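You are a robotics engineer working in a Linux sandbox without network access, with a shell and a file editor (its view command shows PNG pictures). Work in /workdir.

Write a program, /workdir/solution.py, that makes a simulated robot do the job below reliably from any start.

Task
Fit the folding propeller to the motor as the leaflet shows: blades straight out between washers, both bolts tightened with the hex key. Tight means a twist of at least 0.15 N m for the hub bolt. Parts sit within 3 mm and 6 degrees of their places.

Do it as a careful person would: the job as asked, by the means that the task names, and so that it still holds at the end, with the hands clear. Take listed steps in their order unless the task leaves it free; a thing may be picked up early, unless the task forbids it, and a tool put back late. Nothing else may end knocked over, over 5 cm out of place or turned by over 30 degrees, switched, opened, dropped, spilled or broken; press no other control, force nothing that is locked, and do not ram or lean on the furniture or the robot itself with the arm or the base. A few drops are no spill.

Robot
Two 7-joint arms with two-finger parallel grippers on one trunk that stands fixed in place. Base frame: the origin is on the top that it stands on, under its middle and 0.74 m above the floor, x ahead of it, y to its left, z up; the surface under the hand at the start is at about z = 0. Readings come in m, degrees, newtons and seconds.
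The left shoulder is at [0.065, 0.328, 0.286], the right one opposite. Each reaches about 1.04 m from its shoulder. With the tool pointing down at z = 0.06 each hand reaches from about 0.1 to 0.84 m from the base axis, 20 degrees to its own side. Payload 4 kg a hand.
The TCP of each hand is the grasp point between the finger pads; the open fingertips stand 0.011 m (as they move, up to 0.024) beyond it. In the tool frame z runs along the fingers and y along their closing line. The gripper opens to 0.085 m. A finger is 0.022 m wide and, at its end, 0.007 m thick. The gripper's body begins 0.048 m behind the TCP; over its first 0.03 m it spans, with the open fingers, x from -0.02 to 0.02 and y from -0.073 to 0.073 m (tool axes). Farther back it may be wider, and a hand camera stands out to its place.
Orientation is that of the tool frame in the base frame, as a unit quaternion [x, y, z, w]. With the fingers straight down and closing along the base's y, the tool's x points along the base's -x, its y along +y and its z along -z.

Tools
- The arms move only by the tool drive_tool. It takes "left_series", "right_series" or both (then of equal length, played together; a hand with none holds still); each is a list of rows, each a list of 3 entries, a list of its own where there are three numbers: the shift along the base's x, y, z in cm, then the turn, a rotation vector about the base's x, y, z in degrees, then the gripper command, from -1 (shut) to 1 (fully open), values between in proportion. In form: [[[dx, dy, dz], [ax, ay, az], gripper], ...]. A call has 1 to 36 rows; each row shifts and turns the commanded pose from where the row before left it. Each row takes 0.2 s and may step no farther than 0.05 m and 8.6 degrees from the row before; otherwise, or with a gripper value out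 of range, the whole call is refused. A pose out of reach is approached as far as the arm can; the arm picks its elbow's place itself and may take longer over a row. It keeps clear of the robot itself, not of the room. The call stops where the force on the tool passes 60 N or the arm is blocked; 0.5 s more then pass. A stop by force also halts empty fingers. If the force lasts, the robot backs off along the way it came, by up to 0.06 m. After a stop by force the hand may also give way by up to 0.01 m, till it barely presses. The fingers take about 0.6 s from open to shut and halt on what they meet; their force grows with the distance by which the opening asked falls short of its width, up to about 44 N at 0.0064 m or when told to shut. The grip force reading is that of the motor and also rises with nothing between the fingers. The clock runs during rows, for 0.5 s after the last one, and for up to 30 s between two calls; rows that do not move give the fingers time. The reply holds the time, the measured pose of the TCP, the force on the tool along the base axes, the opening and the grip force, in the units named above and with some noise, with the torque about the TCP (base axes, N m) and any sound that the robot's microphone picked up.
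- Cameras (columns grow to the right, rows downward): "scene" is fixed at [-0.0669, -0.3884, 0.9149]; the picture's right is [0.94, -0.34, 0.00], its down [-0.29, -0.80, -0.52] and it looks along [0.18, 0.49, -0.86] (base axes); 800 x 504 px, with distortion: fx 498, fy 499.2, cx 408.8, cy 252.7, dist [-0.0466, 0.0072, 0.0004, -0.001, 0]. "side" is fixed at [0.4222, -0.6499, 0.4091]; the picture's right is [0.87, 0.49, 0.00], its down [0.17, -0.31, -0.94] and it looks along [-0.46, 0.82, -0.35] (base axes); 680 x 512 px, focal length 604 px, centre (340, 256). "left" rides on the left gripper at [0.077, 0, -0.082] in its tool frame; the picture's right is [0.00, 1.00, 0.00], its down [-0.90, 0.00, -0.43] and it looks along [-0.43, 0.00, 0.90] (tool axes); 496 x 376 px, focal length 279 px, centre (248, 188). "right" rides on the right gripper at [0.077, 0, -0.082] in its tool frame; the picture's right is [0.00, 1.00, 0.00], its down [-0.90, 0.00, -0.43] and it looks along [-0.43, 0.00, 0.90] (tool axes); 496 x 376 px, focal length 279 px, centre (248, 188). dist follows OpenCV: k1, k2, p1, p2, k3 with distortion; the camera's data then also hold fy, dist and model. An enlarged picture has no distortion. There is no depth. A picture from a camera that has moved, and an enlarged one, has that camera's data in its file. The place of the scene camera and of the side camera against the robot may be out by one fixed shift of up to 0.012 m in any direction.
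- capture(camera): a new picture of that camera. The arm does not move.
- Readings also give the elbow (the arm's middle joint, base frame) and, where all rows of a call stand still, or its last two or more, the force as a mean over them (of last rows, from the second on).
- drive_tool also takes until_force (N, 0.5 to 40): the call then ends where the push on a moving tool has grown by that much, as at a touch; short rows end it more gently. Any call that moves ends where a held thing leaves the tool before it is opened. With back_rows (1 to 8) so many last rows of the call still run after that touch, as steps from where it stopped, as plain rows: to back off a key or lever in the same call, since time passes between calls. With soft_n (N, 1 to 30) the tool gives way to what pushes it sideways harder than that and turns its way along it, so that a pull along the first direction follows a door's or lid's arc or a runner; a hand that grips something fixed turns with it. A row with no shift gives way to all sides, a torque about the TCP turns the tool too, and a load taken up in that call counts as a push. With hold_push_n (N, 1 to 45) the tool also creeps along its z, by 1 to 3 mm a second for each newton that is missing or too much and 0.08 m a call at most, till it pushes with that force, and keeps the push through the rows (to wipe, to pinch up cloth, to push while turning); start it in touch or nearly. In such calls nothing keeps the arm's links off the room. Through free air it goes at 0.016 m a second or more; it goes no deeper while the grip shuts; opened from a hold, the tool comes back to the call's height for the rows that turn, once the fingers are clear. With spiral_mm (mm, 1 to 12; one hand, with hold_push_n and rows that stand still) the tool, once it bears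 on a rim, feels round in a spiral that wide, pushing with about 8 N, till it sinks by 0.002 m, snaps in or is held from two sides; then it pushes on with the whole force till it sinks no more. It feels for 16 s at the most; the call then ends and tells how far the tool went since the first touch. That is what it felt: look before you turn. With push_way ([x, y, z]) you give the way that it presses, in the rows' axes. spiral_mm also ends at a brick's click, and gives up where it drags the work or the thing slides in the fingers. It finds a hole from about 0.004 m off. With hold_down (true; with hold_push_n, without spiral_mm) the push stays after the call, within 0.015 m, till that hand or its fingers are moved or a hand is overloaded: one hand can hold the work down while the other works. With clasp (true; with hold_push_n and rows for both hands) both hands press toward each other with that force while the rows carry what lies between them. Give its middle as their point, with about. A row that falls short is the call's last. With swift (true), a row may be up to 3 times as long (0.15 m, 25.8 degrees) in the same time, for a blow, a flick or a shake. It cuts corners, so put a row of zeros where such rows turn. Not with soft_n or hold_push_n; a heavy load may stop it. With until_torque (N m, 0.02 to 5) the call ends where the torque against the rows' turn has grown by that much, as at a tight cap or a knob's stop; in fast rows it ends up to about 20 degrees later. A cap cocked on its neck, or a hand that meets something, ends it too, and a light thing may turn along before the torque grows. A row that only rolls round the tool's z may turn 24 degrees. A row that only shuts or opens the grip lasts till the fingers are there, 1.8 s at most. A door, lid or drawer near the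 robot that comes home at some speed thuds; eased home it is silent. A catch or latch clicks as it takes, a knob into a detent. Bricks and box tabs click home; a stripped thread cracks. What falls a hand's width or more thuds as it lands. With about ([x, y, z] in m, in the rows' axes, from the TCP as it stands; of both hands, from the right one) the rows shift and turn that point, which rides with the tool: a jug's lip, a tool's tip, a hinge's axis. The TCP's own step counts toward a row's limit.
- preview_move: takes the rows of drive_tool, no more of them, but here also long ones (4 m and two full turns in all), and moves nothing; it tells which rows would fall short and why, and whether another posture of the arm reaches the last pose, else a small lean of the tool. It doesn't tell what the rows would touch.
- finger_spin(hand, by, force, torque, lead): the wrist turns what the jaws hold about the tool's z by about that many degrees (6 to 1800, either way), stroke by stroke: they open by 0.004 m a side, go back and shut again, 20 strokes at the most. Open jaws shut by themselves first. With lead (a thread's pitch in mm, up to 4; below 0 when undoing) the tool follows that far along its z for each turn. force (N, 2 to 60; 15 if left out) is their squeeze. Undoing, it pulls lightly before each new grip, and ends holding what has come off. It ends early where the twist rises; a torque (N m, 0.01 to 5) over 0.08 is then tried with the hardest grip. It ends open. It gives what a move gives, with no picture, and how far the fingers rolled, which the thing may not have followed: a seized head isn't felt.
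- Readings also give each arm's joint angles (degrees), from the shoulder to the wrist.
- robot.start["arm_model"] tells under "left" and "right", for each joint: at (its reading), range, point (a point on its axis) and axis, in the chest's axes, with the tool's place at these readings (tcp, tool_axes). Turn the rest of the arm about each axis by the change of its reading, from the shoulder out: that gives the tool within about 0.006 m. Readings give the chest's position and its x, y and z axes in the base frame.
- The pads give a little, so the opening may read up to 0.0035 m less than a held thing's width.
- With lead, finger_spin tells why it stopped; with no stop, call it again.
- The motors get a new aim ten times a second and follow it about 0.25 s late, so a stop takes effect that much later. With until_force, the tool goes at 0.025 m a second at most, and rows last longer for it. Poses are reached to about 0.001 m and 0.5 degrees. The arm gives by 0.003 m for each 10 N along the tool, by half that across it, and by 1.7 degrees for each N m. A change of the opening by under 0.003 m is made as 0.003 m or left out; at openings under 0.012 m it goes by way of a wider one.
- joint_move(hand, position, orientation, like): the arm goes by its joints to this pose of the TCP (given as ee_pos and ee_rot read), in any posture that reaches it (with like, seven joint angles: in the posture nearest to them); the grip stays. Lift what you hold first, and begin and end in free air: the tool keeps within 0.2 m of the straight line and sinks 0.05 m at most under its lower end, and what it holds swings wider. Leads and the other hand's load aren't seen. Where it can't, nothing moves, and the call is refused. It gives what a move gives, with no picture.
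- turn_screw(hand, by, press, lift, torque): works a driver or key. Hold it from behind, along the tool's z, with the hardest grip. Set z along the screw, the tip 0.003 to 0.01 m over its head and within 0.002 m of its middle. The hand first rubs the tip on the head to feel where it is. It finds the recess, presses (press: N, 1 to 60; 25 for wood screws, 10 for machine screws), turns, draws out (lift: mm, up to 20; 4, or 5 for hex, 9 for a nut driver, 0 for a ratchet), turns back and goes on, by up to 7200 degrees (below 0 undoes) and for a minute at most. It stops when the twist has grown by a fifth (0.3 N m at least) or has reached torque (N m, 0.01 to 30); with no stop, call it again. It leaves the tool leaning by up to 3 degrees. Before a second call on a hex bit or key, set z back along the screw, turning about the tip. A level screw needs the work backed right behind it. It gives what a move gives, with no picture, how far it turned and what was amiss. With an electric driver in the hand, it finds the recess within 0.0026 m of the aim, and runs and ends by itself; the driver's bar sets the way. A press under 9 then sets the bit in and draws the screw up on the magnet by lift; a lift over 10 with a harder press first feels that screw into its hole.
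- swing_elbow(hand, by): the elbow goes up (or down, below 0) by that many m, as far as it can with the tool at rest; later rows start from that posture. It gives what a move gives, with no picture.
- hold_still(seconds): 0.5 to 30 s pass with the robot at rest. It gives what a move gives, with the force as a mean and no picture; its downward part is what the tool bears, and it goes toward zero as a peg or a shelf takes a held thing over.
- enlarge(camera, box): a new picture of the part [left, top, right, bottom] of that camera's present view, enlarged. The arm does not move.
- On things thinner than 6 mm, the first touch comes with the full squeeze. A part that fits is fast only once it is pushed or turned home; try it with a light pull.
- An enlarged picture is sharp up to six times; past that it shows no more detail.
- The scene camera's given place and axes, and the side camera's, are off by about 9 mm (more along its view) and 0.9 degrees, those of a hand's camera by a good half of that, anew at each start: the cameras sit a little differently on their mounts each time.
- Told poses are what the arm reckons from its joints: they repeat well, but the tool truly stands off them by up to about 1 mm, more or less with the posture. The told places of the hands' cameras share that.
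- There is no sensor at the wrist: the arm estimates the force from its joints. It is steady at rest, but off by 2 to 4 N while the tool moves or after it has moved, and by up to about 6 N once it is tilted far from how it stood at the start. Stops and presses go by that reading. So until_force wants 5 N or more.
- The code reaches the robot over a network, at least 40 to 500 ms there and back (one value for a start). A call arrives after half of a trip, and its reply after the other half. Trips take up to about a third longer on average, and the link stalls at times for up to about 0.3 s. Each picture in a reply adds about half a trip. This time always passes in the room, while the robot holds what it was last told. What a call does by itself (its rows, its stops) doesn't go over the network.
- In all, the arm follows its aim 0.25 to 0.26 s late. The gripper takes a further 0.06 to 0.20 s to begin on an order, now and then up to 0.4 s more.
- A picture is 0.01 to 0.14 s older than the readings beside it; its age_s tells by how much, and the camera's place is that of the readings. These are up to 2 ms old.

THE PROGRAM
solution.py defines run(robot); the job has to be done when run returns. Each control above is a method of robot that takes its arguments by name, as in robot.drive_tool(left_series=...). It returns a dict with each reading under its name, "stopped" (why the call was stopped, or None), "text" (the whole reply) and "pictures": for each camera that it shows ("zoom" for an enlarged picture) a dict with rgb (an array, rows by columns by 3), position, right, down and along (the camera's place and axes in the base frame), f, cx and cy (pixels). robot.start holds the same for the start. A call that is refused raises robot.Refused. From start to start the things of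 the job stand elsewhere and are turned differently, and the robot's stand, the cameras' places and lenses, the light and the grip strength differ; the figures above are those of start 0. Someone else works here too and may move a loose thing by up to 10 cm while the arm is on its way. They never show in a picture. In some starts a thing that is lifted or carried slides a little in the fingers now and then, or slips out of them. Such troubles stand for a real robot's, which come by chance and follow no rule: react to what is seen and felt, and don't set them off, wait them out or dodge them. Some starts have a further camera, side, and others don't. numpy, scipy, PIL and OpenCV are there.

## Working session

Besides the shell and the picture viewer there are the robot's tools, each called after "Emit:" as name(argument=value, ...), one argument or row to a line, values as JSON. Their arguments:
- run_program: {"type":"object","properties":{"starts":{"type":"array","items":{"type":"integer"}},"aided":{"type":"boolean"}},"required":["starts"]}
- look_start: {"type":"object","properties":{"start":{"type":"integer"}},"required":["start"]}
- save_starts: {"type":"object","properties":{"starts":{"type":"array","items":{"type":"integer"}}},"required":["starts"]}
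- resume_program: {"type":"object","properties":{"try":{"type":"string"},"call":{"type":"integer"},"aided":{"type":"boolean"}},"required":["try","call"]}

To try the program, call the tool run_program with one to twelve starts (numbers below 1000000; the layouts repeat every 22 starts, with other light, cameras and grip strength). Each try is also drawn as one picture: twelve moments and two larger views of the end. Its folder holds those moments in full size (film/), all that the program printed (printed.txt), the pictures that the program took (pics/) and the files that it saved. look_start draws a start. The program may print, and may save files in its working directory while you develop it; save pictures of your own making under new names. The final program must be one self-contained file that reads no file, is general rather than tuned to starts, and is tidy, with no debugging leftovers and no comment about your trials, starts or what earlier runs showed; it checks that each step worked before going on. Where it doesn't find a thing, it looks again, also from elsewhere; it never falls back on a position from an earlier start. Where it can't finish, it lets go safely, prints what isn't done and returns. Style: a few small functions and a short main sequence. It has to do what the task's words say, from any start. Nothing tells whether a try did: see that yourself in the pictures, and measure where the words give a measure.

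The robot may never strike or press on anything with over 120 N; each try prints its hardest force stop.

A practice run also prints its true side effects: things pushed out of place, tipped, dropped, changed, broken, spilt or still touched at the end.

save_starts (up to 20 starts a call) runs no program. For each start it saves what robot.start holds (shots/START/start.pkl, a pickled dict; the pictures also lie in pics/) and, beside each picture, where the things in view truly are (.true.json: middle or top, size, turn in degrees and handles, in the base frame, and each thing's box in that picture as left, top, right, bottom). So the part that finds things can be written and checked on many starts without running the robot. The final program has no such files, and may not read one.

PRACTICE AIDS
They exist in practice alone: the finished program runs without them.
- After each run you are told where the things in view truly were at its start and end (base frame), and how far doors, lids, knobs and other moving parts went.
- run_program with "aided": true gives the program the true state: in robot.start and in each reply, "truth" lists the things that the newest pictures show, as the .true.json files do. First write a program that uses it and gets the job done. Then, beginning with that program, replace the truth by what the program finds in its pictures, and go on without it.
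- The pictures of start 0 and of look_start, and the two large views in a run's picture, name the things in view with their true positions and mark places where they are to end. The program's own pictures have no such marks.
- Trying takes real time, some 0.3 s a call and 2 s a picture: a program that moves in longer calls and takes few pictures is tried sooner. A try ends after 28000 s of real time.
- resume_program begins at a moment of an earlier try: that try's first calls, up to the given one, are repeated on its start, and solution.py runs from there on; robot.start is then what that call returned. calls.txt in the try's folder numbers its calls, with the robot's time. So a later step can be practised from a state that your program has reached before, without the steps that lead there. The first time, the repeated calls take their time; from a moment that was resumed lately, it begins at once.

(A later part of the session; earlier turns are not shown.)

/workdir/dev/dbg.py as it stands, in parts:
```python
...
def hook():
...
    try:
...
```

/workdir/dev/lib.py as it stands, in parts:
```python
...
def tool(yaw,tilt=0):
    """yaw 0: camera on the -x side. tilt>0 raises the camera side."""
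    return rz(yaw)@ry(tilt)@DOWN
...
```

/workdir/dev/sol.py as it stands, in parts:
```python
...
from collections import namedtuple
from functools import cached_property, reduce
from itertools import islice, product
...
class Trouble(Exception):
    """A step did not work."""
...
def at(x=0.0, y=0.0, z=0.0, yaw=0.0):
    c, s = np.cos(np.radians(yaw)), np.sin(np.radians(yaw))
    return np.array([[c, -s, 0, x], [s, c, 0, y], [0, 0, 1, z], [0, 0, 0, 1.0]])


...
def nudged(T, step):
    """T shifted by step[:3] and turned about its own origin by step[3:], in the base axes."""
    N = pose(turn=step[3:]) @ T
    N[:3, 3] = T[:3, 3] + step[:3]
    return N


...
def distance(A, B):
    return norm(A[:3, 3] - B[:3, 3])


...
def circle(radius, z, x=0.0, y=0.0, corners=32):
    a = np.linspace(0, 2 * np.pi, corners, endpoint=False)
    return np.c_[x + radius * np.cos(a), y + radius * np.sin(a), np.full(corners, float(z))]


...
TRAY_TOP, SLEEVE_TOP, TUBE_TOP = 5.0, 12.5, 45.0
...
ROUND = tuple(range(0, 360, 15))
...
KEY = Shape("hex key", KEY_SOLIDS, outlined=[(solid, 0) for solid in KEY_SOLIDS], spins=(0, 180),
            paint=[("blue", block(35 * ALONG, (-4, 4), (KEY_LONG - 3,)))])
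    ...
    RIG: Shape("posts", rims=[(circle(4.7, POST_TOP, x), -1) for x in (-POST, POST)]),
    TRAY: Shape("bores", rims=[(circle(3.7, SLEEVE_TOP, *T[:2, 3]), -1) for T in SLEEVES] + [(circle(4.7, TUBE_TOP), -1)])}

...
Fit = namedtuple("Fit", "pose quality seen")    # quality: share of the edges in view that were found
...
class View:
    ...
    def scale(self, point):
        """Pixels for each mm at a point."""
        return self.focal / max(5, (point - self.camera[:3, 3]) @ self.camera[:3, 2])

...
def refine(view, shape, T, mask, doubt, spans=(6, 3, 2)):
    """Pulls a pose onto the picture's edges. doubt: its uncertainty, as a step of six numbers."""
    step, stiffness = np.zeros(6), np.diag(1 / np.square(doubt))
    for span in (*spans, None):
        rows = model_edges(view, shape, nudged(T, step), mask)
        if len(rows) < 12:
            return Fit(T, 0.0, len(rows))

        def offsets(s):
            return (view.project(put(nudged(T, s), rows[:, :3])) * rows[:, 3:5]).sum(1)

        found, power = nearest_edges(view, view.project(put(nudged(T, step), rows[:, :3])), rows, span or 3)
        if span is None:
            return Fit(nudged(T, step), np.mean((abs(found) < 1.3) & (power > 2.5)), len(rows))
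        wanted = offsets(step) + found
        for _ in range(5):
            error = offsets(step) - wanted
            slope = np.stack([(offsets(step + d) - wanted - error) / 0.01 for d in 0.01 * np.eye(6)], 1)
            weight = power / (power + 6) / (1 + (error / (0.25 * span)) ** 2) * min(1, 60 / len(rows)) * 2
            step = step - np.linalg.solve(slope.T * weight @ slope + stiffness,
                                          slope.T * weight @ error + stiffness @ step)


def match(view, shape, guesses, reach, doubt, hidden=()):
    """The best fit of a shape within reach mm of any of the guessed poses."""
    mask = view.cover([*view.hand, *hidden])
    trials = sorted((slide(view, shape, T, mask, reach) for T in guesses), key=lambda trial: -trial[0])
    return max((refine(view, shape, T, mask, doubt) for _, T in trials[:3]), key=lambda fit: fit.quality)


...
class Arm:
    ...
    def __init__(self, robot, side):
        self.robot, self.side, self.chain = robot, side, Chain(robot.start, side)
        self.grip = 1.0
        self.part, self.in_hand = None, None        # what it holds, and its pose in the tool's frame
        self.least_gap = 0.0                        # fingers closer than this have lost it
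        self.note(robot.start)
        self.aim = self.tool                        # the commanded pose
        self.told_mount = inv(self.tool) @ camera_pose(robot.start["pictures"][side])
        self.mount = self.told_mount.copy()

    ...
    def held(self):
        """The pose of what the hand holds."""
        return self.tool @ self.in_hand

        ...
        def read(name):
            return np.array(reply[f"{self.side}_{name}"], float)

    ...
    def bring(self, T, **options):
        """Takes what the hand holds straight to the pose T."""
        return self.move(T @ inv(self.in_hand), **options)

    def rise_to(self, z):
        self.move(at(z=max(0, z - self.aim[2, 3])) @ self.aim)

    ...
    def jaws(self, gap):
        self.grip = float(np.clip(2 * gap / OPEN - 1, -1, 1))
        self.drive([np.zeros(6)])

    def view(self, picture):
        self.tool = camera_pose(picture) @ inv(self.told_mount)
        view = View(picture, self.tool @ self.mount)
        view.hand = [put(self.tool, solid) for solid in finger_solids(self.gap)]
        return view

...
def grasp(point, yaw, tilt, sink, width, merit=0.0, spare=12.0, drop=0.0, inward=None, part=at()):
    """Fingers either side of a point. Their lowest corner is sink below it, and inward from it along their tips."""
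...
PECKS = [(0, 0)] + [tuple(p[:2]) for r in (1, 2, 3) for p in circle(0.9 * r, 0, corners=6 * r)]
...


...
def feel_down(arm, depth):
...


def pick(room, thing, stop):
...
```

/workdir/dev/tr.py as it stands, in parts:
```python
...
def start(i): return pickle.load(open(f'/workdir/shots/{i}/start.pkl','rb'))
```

```bash
cd /workdir/dev/src; cat h_handling.py i_key.py j_main.py; cat ../dbg.py
```

```text
# ---------------------------------------------------------------- handling

PECKS = [(0, 0)] + [tuple(p[:2]) for r in (1, 2, 3) for p in circle(0.9 * r, 0, corners=6 * r)]


def close_up(arm, thing):
    """An enlarged picture of the part of a thing that the fingers hold."""
    top = ROOT_THICK if thing.shape is BLADE else thing.shape.boxes[:, 2].max()
    return arm.zoom(put(thing.pose, (0, 0, top)), {BLADE: 70, PLATE: 55, KEY: 55}.get(thing.shape, 28))


def look_again(room, arm, thing):
    """Measures a thing anew from close by."""
    view, hidden = close_up(arm, thing), room.solids(but=thing)
    if thing.shape in (WASHER, BOLT) and slant(thing.pose) > 3:
        sure, T = stray_fit(room, view, thing.shape, thing.middle(), hidden)
    else:
        T, sure, _ = match(view, thing.shape, [thing.pose], 8, (*FLAT[:5], 0.01 if thing.shape.spins is ROUND else 4), hidden)
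    if sure < 0.55:
        raise Lost(thing)
    thing.pose = T


def feel_down(arm, depth):
    """Lowers the hand till it, or what it holds, touches. Tells whether it did within the depth."""
    return bool(arm.move(at(z=-depth) @ arm.aim, stride=1.5, until_force=7))


def pick(room, thing, stop):
    arm, grip = stop.arm, stop.grasp
    arm.jaws(grip.opening)
    travel(room, arm, stop.posture)
    look_again(room, arm, thing)
    change = min((step_between(stop.pose, thing.pose @ at(yaw=spin)) for spin in thing.shape.spins), key=lambda s: norm(s[3:]))
    if norm(change[:3]) > 9 or norm(change[3:]) > 12:
        raise Trouble(f"the {thing.shape.name} has moved")
    thing.pose = nudged(stop.pose, change)
    tool = thing.pose @ inv(grip.in_hand)
    try:
        arm.move(at(z=14) @ tool)
        if thing.shape is WASHER and lies_flat(thing.pose):
            feel_down(arm, 18)
            arm.rise_to(arm.tool[2, 3] + 1.5)
        elif feel_down(arm, 14) and arm.tool[2, 3] > tool[2, 3] + 2.5:
            raise Trouble(f"the fingers met something above the {thing.shape.name}")
        arm.jaws(0)
        if abs(arm.gap + 1 - grip.width) > 4:
            arm.jaws(grip.opening)
            raise Lost(thing)
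        arm.part, arm.in_hand, arm.least_gap = thing, inv(arm.tool) @ thing.pose, arm.gap - 4
    finally:
        arm.move(at(z=RISE) @ tool)


def marks_of(base):
    return put(base.pose, np.vstack([loop for loop, _ in MARKS[base.shape].rims]))


def base_at(room, T):
    """The thing that has a seat at the pose T, or None for a plain place."""
    bases = [plate for plate in room.every(PLATE) if plate.done] + [room.the(RIG), room.the(TRAY)]
    return next((base for base in bases if norm(marks_of(base)[:, :2] - T[:2, 3], axis=1).min() < 25), None)


def vantage(room, arm, marks, T):
    """A pose near T for the held part, at which the camera sees the marks past it."""
    space, view, part = Space(room, arm, without=arm.part), arm.wide_view, arm.part

    def sight(S):
        tool = S @ inv(arm.in_hand)
        view.camera = tool @ arm.mount
        solids = [put(tool, solid) for solid in finger_solids(arm.gap)] + part.shape.placed(S) + room.solids(but=part)
        return min(view.shows(marks + (0, 0, 0.5), view.cover(solids, 1)).mean(), 0.45) - distance(S, T) / 400

    poses = [T] + [at(*shift) @ T for radius in (20, 40, 60) for shift in circle(radius, 0, corners=12)]
    return next(S for S in sorted(poses, key=sight, reverse=True)
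                if S is T or space.on_the_way(arm.chain.polished(arm.joints[None], S @ inv(arm.in_hand))) > 3)


def check_hold(arm):
    """Measures how the part sits in the fingers."""
    shape = arm.part.shape
    fit = match(close_up(arm, arm.part), shape, [arm.held], 8, (3, 3, 1, 3, 3, 0.01 if shape.spins is ROUND else 2))
    if fit.quality > 0.5:
        arm.in_hand = inv(arm.tool) @ fit.pose


def line_up(room, arm, base, seat):
    """Measures the held part and the base that has its seat. Gives the height at which it is clear of the base."""
    goal, marks = base.pose @ seat, marks_of(base)
    marks = marks[norm(marks[:, :2] - goal[:2, 3], axis=1) < (70 if base.shape is not TRAY else 10)]
    clear = max(marks[:, 2].max() - goal[2, 3], 0) + 4
    arm.bring(vantage(room, arm, marks, at(z=clear + 4) @ goal))
    check_hold(arm)
    view = arm.zoom(marks.mean(0), np.ptp(marks[:, :2], axis=0).max() / 2 + 18)
    fit = match(view, MARKS[base.shape], [base.pose], 6, (4, 4, 0.05, 0.01, 0.01, 0.5), room.solids(but=base))
    if fit.quality > 0.6:
        base.pose = fit.pose
    return clear


def lower_onto(room, arm, goal):
    """Lowers the held part to its goal, feeling round for the seat where it catches. Gives the goal as found."""
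    base = base_at(room, goal)
    if not base:
        check_hold(arm)
        arm.bring(at(z=8) @ goal)
        feel_down(arm, 9)
        return goal
    seat = inv(base.pose) @ goal
    for attempt, peck in enumerate(PECKS[:1] + PECKS[:19]):
        if attempt in (0, 1, 8):
            clear = line_up(room, arm, base, seat)
        above = at(*peck, clear) @ base.pose @ seat
        arm.bring(above)
        feel_down(arm, clear + 1)
        if arm.held[2, 3] < goal[2, 3] + 1.8:
            return base.pose @ seat
        arm.bring(above)
    raise Trouble(f"the {arm.part.shape.name} does not go onto its seat")


def set_down(room, stop):
    arm, part = stop.arm, stop.arm.part
    travel(room, arm, stop.posture)
    height = arm.tool[2, 3]
    try:
        part.pose, arm.part = at(z=-stop.grasp.drop) @ lower_onto(room, arm, stop.pose), None
        arm.jaws(stop.grasp.opening)
    finally:
        arm.rise_to(height)
    look_again(room, arm, part)


def carry(room, thing, first, second):
    """Takes a part from one stop to another. If it can't be set down there, it goes back."""
    pick(room, thing, first)
    try:
        set_down(room, second)
    except Trouble:
        if first.arm.part:
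            set_down(room, first._replace(pose=at(z=first.grasp.drop) @ first.pose))
        raise


def free_sleeves(room):
    sleeves = [room.the(TRAY).pose @ T for T in SLEEVES]
    return [T for T in sleeves if all(distance(T, bolt.pose) > 5 for bolt in room.every(BOLT))]


def fit_part(room, shape, base, seat):
    """Moves a loose part to its seat, or a step toward it. Tells whether it now sits there."""
    goal = room.the(base).pose @ seat
    loose = [thing for thing in room.every(shape) if not thing.done]
    for thing in sorted(loose, key=lambda thing: distance(thing.pose, goal) + 30 * slant(thing.pose)):
        stops = plan_move(room, thing, free_sleeves(room) if shape is BOLT and slant(thing.pose) > 45 else [goal])
        if stops:
            carry(room, thing, *stops)
            goal = room.the(base).pose @ seat
            turn = min(norm(step_between(goal, thing.pose @ at(yaw=spin))[3:]) for spin in shape.spins)
            thing.done = distance(goal, thing.pose) < 2.5 and turn < {BLADE: 1.5, PLATE: 3}.get(shape, 10)
            return thing.done
    raise Trouble(f"neither arm can bring a {shape.name} to its place")


def persist(room, step, *arguments):
    """Tries a step till it tells that it is done, and searches for what gets lost on the way."""
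    why = "it did not come right"
    for _ in range(10):
        try:
            if step(room, *arguments):
                return
        except Lost as lost:
            room.things.remove(lost.thing)
            search(room, lost.thing.shape, lost.thing.middle())
        except Trouble as trouble:
            why = trouble
    raise Trouble(why)


# ---------------------------------------------------------------- key work

SOCKET = 4.8        # depth of the hexagon in a bolt's head
PLAY = 8.0          # how far the key turns from the middle of the hexagon before it drives
TWIST = 0.45        # N m; three times what is asked, since the arm reads a twist only roughly

Sweep = namedtuple("Sweep", "angle merit pose posture")     # pose: the key's at the start of a stroke


def widest_sweep(space, head, grip):
    """The widest clockwise stroke that the hand can make with the key on a bolt's head, or None."""
    tools = [head @ at(yaw=-yaw) @ inv(grip.in_hand) for yaw in ROUND]
    free = [best_posture(space, [T], grip.width) is not None for T in tools]
    for angle in (180, 120, 60):
        sweeps = []
        for first in range(len(ROUND)):
            run = np.arange(first, first + angle // 15 + 2) % len(ROUND)
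            poses = [at(z=RISE / 2) @ tools[first]] + [tools[i] for i in (*run[::2], run[-1])]
            found = all(free[i] for i in run) and best_posture(space, poses, grip.width)
            if found and found[0] > -7:
                sweeps.append(Sweep(angle, found[0], head @ at(yaw=-ROUND[first]), found[1]))
        if sweeps:
            return max(sweeps, key=lambda sweep: sweep.merit)
    return None


def plan_key(room, bolts):
    """A stop at which to take the key, and the sweep for each of the bolts (None where there is none)."""
    key, plans = room.the(KEY), []
    for arm, grip in product(room.arms, grasps(KEY, key.pose, key.pose)):
        space = Space(room, arm, without=key)
        stop = best_stop(space, KEY, key.pose, grip)
        if stop:
            plans.append((stop, [widest_sweep(space, bolt.pose @ at(z=BOLT_LONG - SOCKET - 4), grip) for bolt in bolts]))
    plans = [plan for plan in plans if any(plan[1])]
    if not plans:
        raise Trouble("neither arm can work the key")
    return max(plans, key=lambda plan: plan[0].merit + sum(s.merit - 900 / s.angle if s else -100 for s in plan[1]))


def turn_key(arm, axis, *marks, **options):
    """Takes the key through marks of yaw and height about an upright axis. Tells whether it was stopped."""
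    now = inv(axis) @ arm.aim @ arm.in_hand
    z, yaw, tools = now[2, 3], marks[0][0] + (heading(now[:, 0]) - marks[0][0] + 160) % 360 - 160, [arm.aim]
    for next_yaw, next_z in marks:
        count = int(max(abs(next_yaw - yaw) / 8, abs(next_z - z) / 4)) + 1
        tools += [axis @ at(0, 0, *mark) @ inv(arm.in_hand) for mark in np.linspace((z, yaw), (next_z, next_yaw), count + 1)[1:]]
        yaw, z = next_yaw, next_z
    return bool(arm.drive([step_between(a, b) for a, b in zip(tools, tools[1:])], **options))


def touch(arm, place, start, depth):
    """Lowers the key's tip at a place, from the height start. Gives the height at which it touches."""
    arm.bring(place @ at(z=start))
    if not feel_down(arm, depth):
        raise Trouble("the key touches nothing where it should")
    return arm.held[2, 3]


def bears_twist(arm, axis, idle):
    """Loads the key once more, and tells whether the bolt holds against it."""
    yaw, z = heading((inv(axis) @ arm.held)[:, 0]), arm.held[2, 3]
    turn_key(arm, axis, (yaw - 3, z))
    twist = abs(arm.moment[2] - idle)
    turn_key(arm, axis, (yaw + PLAY, z))
    return twist > 0.7 * TWIST


def tighten(room, arm, sweep):
    """Drives one bolt home stroke by stroke. Tells whether it is down on the plate and tight."""
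    plate = room.the(PLATE)
    seat, free = inv(plate.pose) @ sweep.pose, plate.pose[2, 3] + PLATE_THICK + 17
    travel(room, arm, sweep.posture)
    line_up(room, arm, plate, at(z=14) @ seat)
    axis = plate.pose @ seat
    inward, axis[2, 3] = (plate.pose - axis)[:2, 3] / POST, 0
    arm.bring(at(*POST * inward, free) @ axis)
    floor = touch(arm, at(*POST * inward) @ axis, free - 12, 12)
    arm.bring(at(*POST * inward, floor + 17) @ axis)
    top, misses = touch(arm, at(*5.5 * inward) @ axis, floor + 17, 11), 0
    arm.bring(at(*5.5 * inward, top + 3) @ axis)
    for _ in range(80):
        aim = axis @ at(*PECKS[misses])
        z, idle = touch(arm, aim, top + 2, SOCKET + 4), arm.moment[2]
        if top - z > 0.6:
            inside, off_aim = top - z > 3, (inv(axis) @ arm.held)[:2, 3]
            if turn_key(arm, aim, (-sweep.angle - PLAY, z + 0.3 if inside else z - 2.2), until_torque=TWIST):
                return bears_twist(arm, aim, idle) and arm.held[2, 3] < floor + BOLT_LONG - SHANK - SOCKET + 1.5
            if not inside:
                feel_down(arm, 4)
                z = arm.held[2, 3]
            if top - z > 3:
                top, axis, misses = z + SOCKET - sweep.angle / 360 * PITCH, axis @ at(*off_aim / 2), -1
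            turn_key(arm, axis, (-sweep.angle, z + 0.3), (-sweep.angle, top + 3), (0, top + 3))
        arm.bring(axis @ at(z=top + 3))
        misses += 1
        if misses == len(PECKS):
            break
    return False


def key_round(room, loose):
    """Takes the key, tightens those of the loose bolts that it can, and puts it back. Tells whether all are tight."""
    key = room.the(KEY)
    stop, sweeps = plan_key(room, loose)
    arm = stop.arm
    pick(room, key, stop)
    try:
        for bolt, sweep in zip(list(loose), sweeps):
            for _ in range(4 if sweep else 0):
                try:
                    tight = tighten(room, arm, sweep)
                finally:
                    arm.rise_to((at(z=RISE / 2) @ sweep.pose @ inv(stop.grasp.in_hand))[2, 3])
                if tight:
                    loose.remove(bolt)
                    break
    finally:
        if arm.part:
            set_down(room, stop)
    return not loose


# ---------------------------------------------------------------- main

def stack():
    """The leaflet's steps: each a part, the thing that it goes on, and its seat there."""
    z = BAR_TOP
    for shape, thick in ((WASHER, WASHER_THICK), (BLADE, ROOT_THICK), (WASHER, WASHER_THICK)):
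        yield from ((shape, RIG, at(yaw=yaw) @ at(POST, 0, z)) for yaw in (0, 180))
        z += thick
    yield PLATE, RIG, at(z=z)
    yield from ((BOLT, PLATE, at(x, 0, 1)) for x in (POST, -POST))


def get_ready(room):
    for arm in room.arms:
        arm.rise_to(400)
    for arm in room.arms:
        arm.calibrate()
    survey(room)
    survey_tray(room)


def clear_away(room):
    """Lowers whatever is still in a hand till it rests, lets go, and parks the arms."""
    for arm in room.arms:
        if arm.part:
            height, arm.part = arm.tool[2, 3], None
            arm.move(at(z=-height) @ arm.tool, stride=20, until_force=7)
            arm.jaws(arm.gap + 12)
            arm.rise_to(height)
    for arm in room.arms:
        if arm.busy:
            travel(room, arm, PARKED)


def run(robot):
    room = Room(robot)
    steps = [(f"fitting a {shape.name}", fit_part, shape, base, seat) for shape, base, seat in stack()]
    doing = "finding the parts"
    try:
        get_ready(room)
        for doing, *step in steps:
            persist(room, *step)
        doing = "tightening the bolts and putting the key back"
        persist(room, key_round, room.every(BOLT))
    except Trouble as trouble:
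        print(f"Not done: {doing}, and what follows it: {trouble}.")
    clear_away(room)
"""Development hooks: overlays of matches, a trace, checkpoints."""
import sol,os,pickle,time,traceback
from sol import *
np.set_printoptions(precision=2,suppress=True,linewidth=170)
N=[0]; R=[None]; QUIET=[0]; TRUTH={}
def log(*a):
    with open('trace.txt','a') as f: print('[%d]'%(R[0].n if R[0] else 0),*a,file=f)
def overlay(view,shape,T,mask=None,im=None,col=(0,0,255),k=2):
    if im is None: im=cv2.resize(view.rgb[...,::-1].copy(),None,fx=k,fy=k,interpolation=cv2.INTER_LINEAR)
    rows=model_edges(view,shape,T,view.cover([]) if mask is None else mask)
    for u,v in (view.project(put(T,rows[:,:3]))+.5)*k-.5: cv2.circle(im,(int(round(u)),int(round(v))),1,col,-1)
    return im
def slim(view): return dict(rgb=view.rgb,camera=view.camera.copy(),f=view.focal,cx=view.centre[0]+.5,cy=view.centre[1]+.5,hand=view.hand)
def unslim(d):
    v=View(d,d['camera']); v.hand=d['hand']; return v
def dump(view,shape,T,hidden,text,**more):
    os.makedirs('dbg',exist_ok=True); N[0]+=1
    im=overlay(view,shape,T,view.cover([*view.hand,*hidden]))
    cv2.putText(im,'%d %s %s'%(N[0],shape.name,text),(5,28),0,1,(0,255,255),2)
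    name='dbg/%03d_%s'%(N[0],shape.name.replace(' ','_'))
    cv2.imwrite(name+'.jpg',im,[cv2.IMWRITE_JPEG_QUALITY,85])
    pickle.dump(dict(view=slim(view),hidden=[h.astype(np.float32) for h in hidden],shape=shape.name,**more),open(name+'.pkl','wb'))
def near_truth(shape,T):
    if not R[0] or shape.points is None: return ''
    c=put(T,shape.boxes[:,:3].mean(0) if 0 else (shape.points.max(0)+shape.points.min(0))/2)
    k={'washer':'washer','blade':'blade','clamp plate':'plate','bolt':'bolt','hex key':'key'}.get(shape.name)
    ts=[t for t in R[0].truth if k and k in t['name']]
    if not ts: return ''
    t=min(ts,key=lambda t:norm(1000*np.array(t['centre'])-c))
    return 'TRUE-seen %s yaw %.1f tilt %.1f'%((1000*np.array(t['centre'])-c).round(1),(t['yaw']-heading(T[:,0])+90)%180-90,t['tilt'])
_match=sol.match
def match(view,shape,guesses,reach,doubt,hidden=()):
    fit=_match(view,shape,guesses,reach,doubt,hidden)
    if view.focal>300 and not QUIET[0]:
        dump(view,shape,fit.pose,hidden,'q%.2f n%d'%(fit.quality,fit.seen),guesses=guesses,reach=reach,doubt=doubt,fit=tuple(fit))
        log('   #%d'%N[0],sys._getframe(1).f_code.co_name,shape.name,'q%.2f n%d'%(fit.quality,fit.seen),step_between(guesses[0],fit.pose).round(1),near_truth(shape,fit.pose))
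    return fit
import sys
def describe(stop):
    T=stop.pose@inv(stop.grasp.in_hand); tilt=np.degrees(np.arcsin(T[2,0]))
    return f"{stop.arm.side[0]} m{stop.merit:.1f} t{tilt:.0f} yaw{heading(np.cross(T[:3,1],(0,0,1))):.0f} at {stop.pose[:3,3].round()}"
def wrap(name,before=None,after=None,owner=sol):
    f=getattr(owner,name)
    def g(*a,**k):
        if before: before(*a,**k)
        try: r=f(*a,**k)
        except Trouble as e:
            if not getattr(e,'told',0): e.told=1; log('!! in',name,':',e); print('[%d] !!'%R[0].n,name,e)
            raise
        if after: after(r,*a,**k)
        return r
    setattr(owner,name,g)
def hook():
    sol.match=match
    _sf=sol.stray_fit
    def stray_fit(room,view,shape,place,hidden):
        QUIET[0]+=1; r=_sf(room,view,shape,place,hidden); QUIET[0]-=1
        if r[0]>.5 or view.focal>1000:
            dump(view,shape,r[1],hidden,'like %.2f'%r[0],place=place,level=room.level(place),fit=r); log('   #%d'%N[0],'stray',shape.name,'%.2f'%r[0],'f%.0f'%view.focal,place.round(),'slant %.0f head %.0f'%(slant(r[1]),heading(r[1][:,2])),near_truth(shape,r[1]))
        return r
    sol.stray_fit=stray_fit
    def things(r,room): log('things',[(t.shape.name[:5],*map(int,t.middle().round())) for t in room.things])
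    wrap('survey',after=things); wrap('survey_tray',after=things)
    wrap('search',before=lambda room,s,n:log('search',s.name,n.round()),after=lambda r,room,*a:things(r,room))
    wrap('pick',before=lambda room,t,s:log(' pick',t.shape.name,describe(s),'w',s.grasp.width,s.grasp.opening),after=lambda r,room,t,s:log('   gap %.1f'%s.arm.gap))
    wrap('set_down',before=lambda room,s:log(' set',describe(s)))
    def fd(arm,depth): arm.z0=arm.aim[2,3]
    wrap('feel_down',before=fd,after=lambda r,arm,depth:log('   feel',r,'short %.1f'%(arm.tool[2,3]-arm.z0+depth),'F',arm.force.round(),'z %.1f'%arm.held[2,3] if arm.part else ''))
    wrap('turn_key',after=lambda r,arm,axis,*m,**k:k and log('   turn',r,'yaw %.0f z %.1f'%(heading((inv(axis)@arm.held)[:,0]),arm.held[2,3]),'M %.2f'%arm.moment[2],'F',arm.force.round(),'gap %.1f'%arm.gap))
    wrap('bears_twist',after=lambda r,*a:log('  bears',r))
    wrap('tighten',before=lambda room,arm,s:log(' tighten',s.angle,'%.1f'%s.merit),after=lambda r,*a:log(' tight',r))
    wrap('vantage',after=lambda r,room,arm,m,T:distance(r,T)>1 and log('   aside %.0f'%distance(r,T)))
    for n in ('travel','fit_part','key_round','get_ready','clear_away'): wrap(n)
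    def begin(room,step,*a):
        k=STEP[0]; STEP[0]+=1; save(room,str(k)); log('STEP',k,a[0].name if isinstance(a[0],Shape) else 'key','cpu %.0f'%time.process_time())
    wrap('persist',before=begin)
STEP=[0]
import copyreg
SH={s.name:s for s in [*vars(sol).values(),*MARKS.values()] if isinstance(s,Shape)}
def shape_named(n): return SH[n]
copyreg.pickle(Shape,lambda s:(shape_named,(s.name,)))
copyreg.pickle(View,lambda v:(unslim,(slim(v),)))
class Counting:
    """Counts calls so that a checkpoint knows where to resume."""
    def __init__(s,robot,n=0): s.r=robot; s.n=n; s.start=robot.start; s.Refused=robot.Refused; s.last=None; s.truth=[]; R[0]=s
    def __getattr__(s,name):
        if name.startswith('__'): raise AttributeError(name)
        f=getattr(s.r,name)
        def g(**k):
            s.n+=1
            try: s.last=f(**k)
            except s.Refused as e: log('REFUSED',name,e); raise
            if s.last.get('pictures'): s.truth=s.last.get('truth',[])
            st=s.last['stopped']
            if st and not ('until_force' in k or 'until_torque' in k) or st and 'touch' not in st and 'torque' not in st: log('STOPPED',name,st[:200])
            for line in s.last['text'].split('\n'):
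                if any(w in line for w in ('sound','thud','crack','out of reach')): log('TEXT',line[:200])
            return s.last
        return g
    def __reduce__(s): return (int,(s.n,))
def save(room,tag,**extra):
    pickle.dump((room,extra),open(f'state_{tag}.pkl','wb'))
def load(robot,path):
    room,extra=pickle.load(open(path,'rb')); r=Counting(robot,room.arms[0].robot)
    for arm in room.arms: arm.robot=r
    return room,extra
def resume(robot,folder,k):
    room,_=load(robot,'/workdir/runs/%s/state_%d.pkl'%(folder,k)); STEP[0]=k
    try:
        for st in list(sol.stack())[k:]: sol.persist(room,sol.fit_part,*st)
        sol.persist(room,sol.key_round,room.every(BOLT))
    except Trouble as e: print('NOT DONE',e)
    sol.clear_away(room)
```

```bash
cd /workdir; ls runs | tail -5; ls runs/027_start9 | head; grep -n "STEP" runs/027_start9/trace.txt; grep -n "STEP" runs/027_start0/trace.txt; cat dev/ov.py; cat dev/tr.py; cat dev/fake.py
```

```text
025_start18
025_start19
026_start0
027_start0
027_start9
calls.txt
dbg
film
film.png
pics
printed.txt
solution.py
state_0.pkl
state_1.pkl
state_2.pkl
13:[42] STEP 0 washer cpu 7
24:[58] STEP 1 washer cpu 8
34:[82] STEP 2 blade cpu 8
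52:[130] STEP 3 blade cpu 15
62:[157] STEP 4 washer cpu 16
72:[176] STEP 5 washer cpu 21
83:[196] STEP 6 clamp plate cpu 22
94:[221] STEP 7 bolt cpu 23
104:[240] STEP 8 bolt cpu 24
116:[259] STEP 9 key cpu 27
18:[40] STEP 0 washer cpu 12
29:[66] STEP 1 washer cpu 15
40:[85] STEP 2 blade cpu 16
51:[110] STEP 3 blade cpu 25
62:[131] STEP 4 washer cpu 28
72:[156] STEP 5 washer cpu 30
82:[175] STEP 6 clamp plate cpu 34
93:[195] STEP 7 bolt cpu 40
import sys,glob,lib
run=glob.glob('/workdir/runs/'+sys.argv[1])[0]
fs=[glob.glob(run+'/dbg/%03d_*.jpg'%int(n))[0] for n in sys.argv[2:]]
lib.mont(fs,3 if len(fs)>4 else 2,size=(660,500))
import json,glob,pickle
def truth(i):
    T={}
    for f in glob.glob(f'/workdir/shots/{i}/pics/*.true.json'):
        for t in json.load(open(f))['things']:
            T[(t['name'],tuple(t['centre']))]=t
    return [T[k] for k in sorted(T)]
def start(i): return pickle.load(open(f'/workdir/shots/{i}/start.pkl','rb'))
from sol import *
import tr
MOTOR={**{i:(155,250) for i in (0,2,5,6,10,14,15,17)},**{i:(155,-250) for i in (3,4,11)},**{i:(145,250) for i in (1,16,18)},**{i:(145,-250) for i in (7,12,13)},8:(195,-250),9:(195,-200),19:(195,200)}
class FakeRobot:
    def __init__(s,i): s.start=tr.start(i)
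def things_of(T,layout):
    out=[]; seen=set()
    for t in T:
        c=1000*np.array(t['centre']); n=t['name']; y=t['yaw']
        if any(m==n and norm(c-p)<12 for m,p in seen): continue
        seen.add((n,tuple(c)))
        if n=='clamp plate': out.append(Thing(PLATE,at(c[0],c[1],0,y)))
        if n=='propeller blade': out.append(Thing(BLADE,at(c[0],c[1],0,y)@at(-109.5)))
        if n=='leaflet': out.append(Thing(LEAFLET,at(c[0],c[1],0,y+90)@at(-96.5)))
        if 'key' in n:
            out.append(Thing(KEY,at(c[0],c[1],5,y))); out.append(Thing(TRAY,at(c[0],c[1],0,y+90)))
        if n=='hub bolt':
            out.append(Thing(BOLT,at(c[0],c[1],5) if t['tilt']<45 else at(c[0],c[1],11.5,y+180)@pose(turn=(0,90,0))@at(z=-10)))
        if n=='nylon washer':
            out.append(Thing(WASHER,at(c[0],c[1],15) if t['tilt']<5 else at(*c,-11)@pose(turn=(0,22,0))@at(z=-1.25)))
    out.append(Thing(RIG,at(*MOTOR[layout],0,90)))
    return out
def room_of(i):
    room=Room(FakeRobot(i)); import glob,pickle; T=sum((pickle.load(open(f,'rb'))['T'] for f in glob.glob('/workdir/runs/02[45]_start%d/survey.pkl'%(i%22))),[])[::-1]+tr.truth(i%22)
    room.things=things_of(T,i%22); room.unknown=45; flip=i%22 in (1,16,18,7,12,13); x=MOTOR[i%22][0]; a,b=(x-465,x+235) if flip else (x-235,x+465); room.table=np.float32([[a,-900],[b,-900],[b,900],[a,900]]); return room
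def describe(stop):
    T=stop.pose@inv(stop.grasp.in_hand); tilt=np.degrees(np.arcsin(T[2,0]))
    return f"{stop.arm.side[0]} m{stop.merit:.1f} t{tilt:.0f} yaw{heading(np.cross(T[:3,1],(0,0,1))):.0f}"
```

View /workdir/start0/pics/000_scene.png

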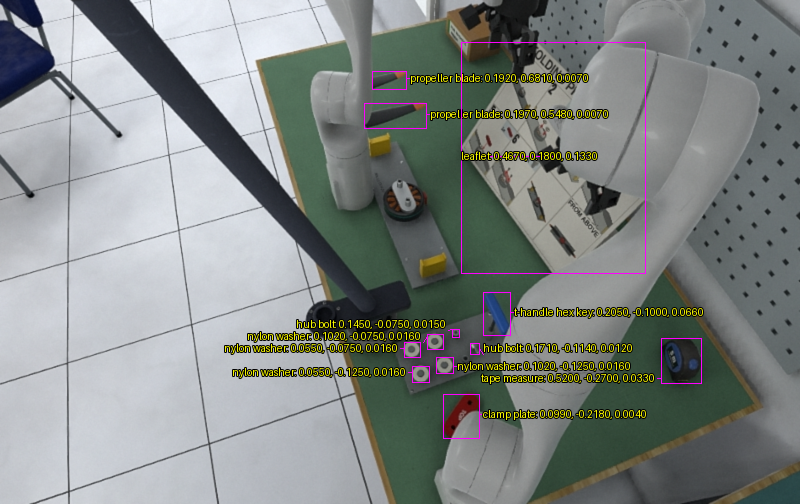

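```bash
cd /workdir; sed -n 116,150p runs/027_start9/trace.txt | cut -c1-170
```

```text
[259] STEP 9 key cpu 27
[259]  pick hex key l m-3.6 t15 yaw-90 at [145. 150.   5.] w 18 30.0
[263]    #50 look_again hex key q0.78 n127 [ 0.7  0.  -0.  -0.   0.   0.4] TRUE-seen [-0.8 -0.1  0. ] yaw -0.2 tilt 0.0
[265]    feel False short 0.1 F [1. 1. 1.] 
[267]    gap 18.1
[267]  tighten 180 -0.0
[270]    aside 20
[272]    #51 check_hold hex key q0.82 n71 [ 2.4 -1.2  1.5 -0.4 -1.3 -0. ] TRUE-seen [-2.5  0.3 -1.6] yaw -0.1 tilt 1.0
[273]    #52 line_up clamp plate q0.69 n83 [1.  0.4 0.  0.  0.  0.2] TRUE-seen [-2.7 -0.   0. ] yaw -0.1 tilt 0.0
[276] STOPPED drive_tool stopped in row 8 (left hand): the force on the tool changed by as much as was asked; the commanded pose now lies on the row's line, as far along 
[276]    feel True short 7.9 F [-1.  0.  2.] z 75.9
[279] STOPPED drive_tool stopped in row 7 (left hand): the force on the tool changed by as much as was asked; the commanded pose now lies on the row's line, as far along 
[279]    feel True short 7.5 F [ 1.  1. -0.] z 89.4
[282] STOPPED drive_tool stopped in row 5 (left hand): the force on the tool changed by as much as was asked; the commanded pose now lies on the row's line, as far along 
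[282]    feel True short 6.8 F [-1.  1.  0.] z 89.4
[285] STOPPED drive_tool stopped in row 6 (left hand): the force on the tool changed by as much as was asked; the commanded pose now lies on the row's line, as far along 
[285]    feel True short 6.9 F [ 0. -0.  0.] z 89.5
[288] STOPPED drive_tool stopped in row 6 (left hand): the force on the tool changed by as much as was asked; the commanded pose now lies on the row's line, as far along 
[288]    feel True short 6.7 F [1. 1. 0.] z 89.3
[291] STOPPED drive_tool stopped in row 6 (left hand): the force on the tool changed by as much as was asked; the commanded pose now lies on the row's line, as far along 
[291]    feel True short 5.4 F [-0.  1.  1.] z 88.0
[292]    turn False yaw 172 z 85.7 M 0.02 F [-1.  2. -1.] gap 18.1
[293]    feel False short 2.8 F [-0.  2.  3.] z 84.6
[297] STOPPED drive_tool stopped in row 5 (left hand): the force on the tool changed by as much as was asked; the commanded pose now lies on the row's line, as far along 
[297]    feel True short 7.3 F [0. 1. 0.] z 89.3
[300]    feel False short 2.8 F [-0.  2.  5.] z 84.8
[300] !! in tighten : the key touches nothing where it should
[301]  set l m-3.6 t15 yaw-90 at [145. 150.   5.]
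[303]    aside 20
[305]    #53 check_hold hex key q0.97 n71 [ 0.7 -2.7 -2.5 -0.8 -0.3  0. ] TRUE-seen [-1.1  1.1  0.3] yaw -0.1 tilt 1.0
[306]    #54 line_up bores q0.30 n46 [ 1.5 -0.5 -0.  -0.   0.   0. ] 
[308] STOPPED drive_tool stopped in row 5 (left hand): the force on the tool changed by as much as was asked; the commanded pose now lies on the row's line, as far along 
[308]    feel True short 39.9 F [ 2.  0. -0.] z 43.9
[309]    aside 20
[311]    #55 check_hold hex key q0.96 n76 [-0.2 -1.7 -0.6 -0.8  0.1  0.1] TRUE-seen [-0.4  2.5  1. ] yaw 0.1 tilt 1.0
```

```bash
cd /workdir; python3 dev/ov.py 027_start9 51 52 53 54; sed -n 1,60p dev/lib.py | grep -n "def mont" -A14
```

```text
(no output)
```

View /tmp/a.png

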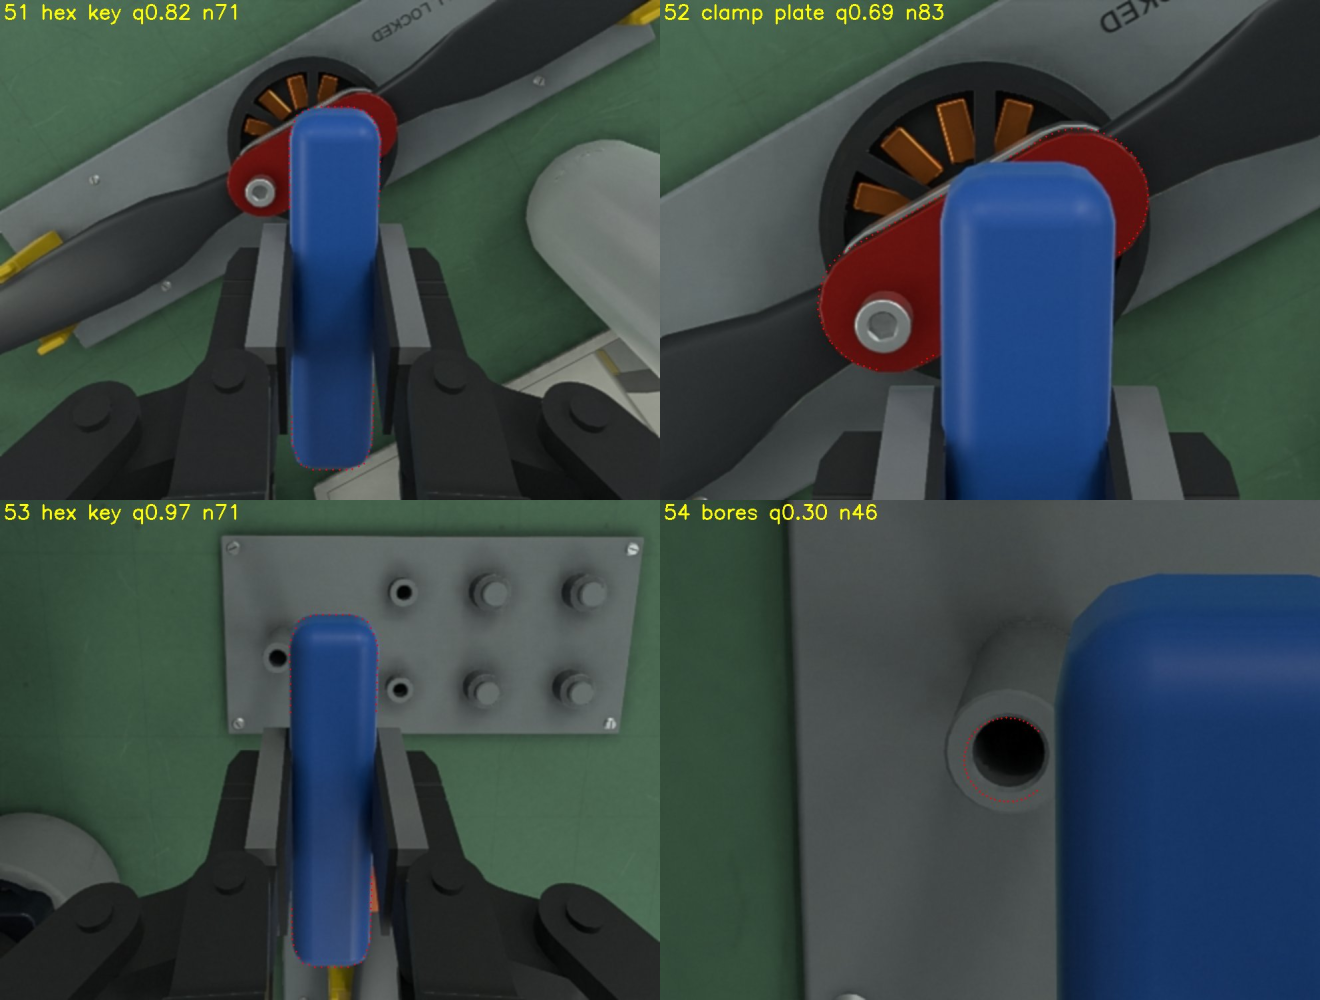

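```bash
cd /workdir/dev; rm -rf src_bak2; cp -r src src_bak2; python3 - <<'EOF'
import re
def sub(f,a,b,n=1):
    s=open('src/'+f).read(); assert s.count(a)>=1,(f,a); open('src/'+f,'w').write(s.replace(a,b) if n==0 else s.replace(a,b,n))
sub('b_shapes.py','(circle(4.7, TUBE_TOP), -1)','(circle(3.9, TUBE_TOP), -1)')
sub('c_pictures.py','''            return Fit(nudged(T, step), np.mean((abs(found) < 1.3) & (power > 2.5)), len(rows))''',
'''            near = abs(found) < np.clip(0.3 * view.scale(T[:3, 3]), 1.3, 2.5)
            return Fit(nudged(T, step), np.mean(near & (power > 2.5)), len(rows))''')
sub('d_arms.py','''        self.least_gap = 0.0                        # fingers closer than this have lost it
''','''        self.least_gap = 0.0                        # fingers closer than this have lost it
        self.misfit = at()                          # from its pose as a picture gives it to its true one
''')
sub('h_handling.py','''        arm.part, arm.in_hand, arm.least_gap = thing, inv(arm.tool) @ thing.pose, arm.gap - 4
    finally:''','''        arm.part, arm.in_hand, arm.least_gap, arm.misfit = thing, inv(arm.tool) @ thing.pose, arm.gap - 4, at()
        if thing.shape is KEY:      # its handle hides its tip, so a picture can only tell how far it slides from here
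            arm.in_hand[1, 3] = grip.in_hand[1, 3]
            arm.misfit = inv(seen_in_hand(arm).pose) @ arm.held
    finally:''')
sub('h_handling.py','''def check_hold(arm):
    """Measures how the part sits in the fingers."""
    shape = arm.part.shape
    fit = match(close_up(arm, arm.part), shape, [arm.held], 8, (3, 3, 1, 3, 3, 0.01 if shape.spins is ROUND else 2))
    if fit.quality > 0.5:
        arm.in_hand = inv(arm.tool) @ fit.pose
''','''def seen_in_hand(arm):
    shape = arm.part.shape
    return match(close_up(arm, arm.part), shape, [arm.held], 8, (3, 3, 1, 3, 3, 0.01 if shape.spins is ROUND else 2))


def check_hold(arm):
    """Measures how the part sits in the fingers."""
    fit = seen_in_hand(arm)
    if fit.quality > 0.5 and (arm.part.shape is not KEY or distance(fit.pose @ arm.misfit, arm.held) > 2):
        arm.in_hand = inv(arm.tool) @ fit.pose @ arm.misfit
''')
sub('h_handling.py','''    if not base:
        check_hold(arm)
        arm.bring(at(z=8) @ goal)
        feel_down(arm, 9)
        return goal
    seat = inv(base.pose) @ goal
    for attempt, peck in enumerate(PECKS[:1] + PECKS[:19]):
        if attempt in (0, 1, 8):
            clear = line_up(room, arm, base, seat)
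        above = at(*peck, clear) @ base.pose @ seat
        arm.bring(above)
        feel_down(arm, clear + 1)
        if arm.held[2, 3] < goal[2, 3] + 1.8:
''','''    if not base:
        arm.bring(at(z=14) @ goal)
        feel_down(arm, 15)
        return goal
    seat = inv(base.pose) @ goal
    for attempt, peck in enumerate(PECKS[:1] + PECKS):
        if attempt in (0, 1, 8, 20):
            clear = line_up(room, arm, base, seat)
        above = at(*peck, clear) @ base.pose @ seat
        arm.bring(above)
        feel_down(arm, clear + 1)
        if arm.held[2, 3] < goal[2, 3] + max(1.8, 0.6 * (clear - 4)):
''')
sub('h_handling.py','''    height = arm.tool[2, 3]
    try:
        part.pose, arm.part = at(z=-stop.grasp.drop) @ lower_onto(room, arm, stop.pose), None
        arm.jaws(stop.grasp.opening)
    finally:
        arm.rise_to(height)
    look_again(room, arm, part)
''','''    height, goal = arm.tool[2, 3], stop.pose
    try:
        with suppress(Lost):        # it may have dropped into its seat
            goal = lower_onto(room, arm, goal)
        part.pose, arm.part = at(z=-stop.grasp.drop) @ goal, None
        arm.jaws(stop.grasp.opening)
    finally:
        arm.rise_to(height)
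    look_again(room, arm, part)
''')
sub('a_geometry.py','from functools','from contextlib import suppress\nfrom functools')
sub('h_handling.py','''        except Trouble as trouble:
            why = trouble
''','''        except Trouble as trouble:
            why = trouble
            if any(arm.part for arm in room.arms):
                break
''')
sub('i_key.py','''    arm.bring(place @ at(z=start))
    if not feel_down(arm, depth):
        raise Trouble("the key touches nothing where it should")
    return arm.held[2, 3]
''','''    arm.bring(place @ at(z=start))
    feel_down(arm, depth)
    return arm.held[2, 3]
''')
sub('i_key.py','''    """Lowers the key's tip at a place, from the height start. Gives the height at which it touches."""''','''    """Lowers the key's tip at a place, from the height start, till it touches. Gives the height that it comes to."""''')
sub('i_key.py','''    arm = stop.arm
    pick(room, key, stop)
''','''    arm = stop.arm
    home = pick(room, key, stop)
''')
sub('i_key.py','set_down(room, stop)','set_down(room, home)')
sub('h_handling.py','''def pick(room, thing, stop):
    arm, grip''','''def pick(room, thing, stop):
    """Takes a part up. Gives the stop at which it can be put back."""
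    arm, grip''')
sub('h_handling.py','''            arm.misfit = inv(seen_in_hand(arm).pose) @ arm.held
''','''            arm.misfit = inv(seen_in_hand(arm).pose) @ arm.held
        return stop._replace(pose=at(z=grip.drop) @ arm.held)
''')
sub('h_handling.py','''    pick(room, thing, first)
    try:
        set_down(room, second)
    except Trouble:
        if first.arm.part:
            set_down(room, first._replace(pose=at(z=first.grasp.drop) @ first.pose))
''','''    back = pick(room, thing, first)
    try:
        set_down(room, second)
    except Trouble:
        if back.arm.part:
            set_down(room, back)
''')
s=open('dbg.py').read()
s=s.replace("if st and not ('until_force' in k or 'until_torque' in k) or st and 'touch' not in st and 'torque' not in st:","if st and 'changed by as much' not in st and 'torque' not in st:")
s=s.replace("if view.focal>300 and not QUIET[0]:","if view.focal>300 and not QUIET[0] and fit.seen>11:")
open('dbg.py','w').write(s)
EOF
python3 build.py; cat > /workdir/solution.py <<'EOF'
import sys,os; os.environ['OMP_NUM_THREADS']='1'; sys.path.insert(0,'/workdir/dev')
import sol,dbg,time; dbg.hook()
def run(robot):
    dbg.resume(robot,'027_start9',9)
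EOF
ls /workdir/runs/027_start9/state_9.pkl; grep -n "STOPPED" /workdir/runs/027_start0/trace.txt | grep -v "changed by" | cut -c1-200
```

```text
/workdir/runs/027_start9/state_9.pkl
103:[214] STOPPED drive_tool stopped in row 1 (right hand): the held thing left the tool; the commanded pose is now the measured one
```

Emit:
resume_program(
  try="027_start9",
  call=259,
  aided=true,
)

```text
start 9: the program ran to its end; ended at 1539 s after 316 calls; force stops 0; side effects: none; picture: runs/028_start9/film.png
truly, at the start (base frame, m): propeller blade middle [0.175, -0.471, 0.007], turned -169.0 degrees; nylon washer middle [0.295, 0.125, 0.016], turned 90.0 degrees; nylon washer middle [0.248, 0.125, 0.016], turned 90.0 degrees; propeller blade middle [0.183, -0.648, 0.007], turned 168.0 degrees; nylon washer middle [0.295, 0.175, 0.016], turned 90.0 degrees; nylon washer middle [0.248, 0.175, 0.016], turned 90.0 degrees; clamp plate middle [0.324, -0.004, 0.004], turned -25.0 degrees; hub bolt middle [0.205, 0.125, 0.015], turned 90.0 degrees; hub bolt middle [0.205, 0.175, 0.015], turned 90.0 degrees; t-handle hex key middle [0.145, 0.15, 0.066], turned 90.0 degrees
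truly, at the end (base frame, m): propeller blade middle [0.196, -0.063, 0.061], turned 90.0 degrees; nylon washer middle [0.194, -0.227, 0.053], turned -166.0 degrees; propeller blade middle [0.192, -0.336, 0.061], turned -91.0 degrees; nylon washer middle [0.194, -0.227, 0.066], turned -130.0 degrees; clamp plate middle [0.195, -0.2, 0.071], turned 90.0 degrees; hub bolt middle [0.195, -0.173, 0.078], turned -75.0 degrees; hub bolt middle [0.195, -0.227, 0.078], turned -105.0 degrees
[487] !! feel_down a hex key is lost
[571] !! search a hex key is nowhere to be seen
NOT DONE a hex key is nowhere to be seen
```

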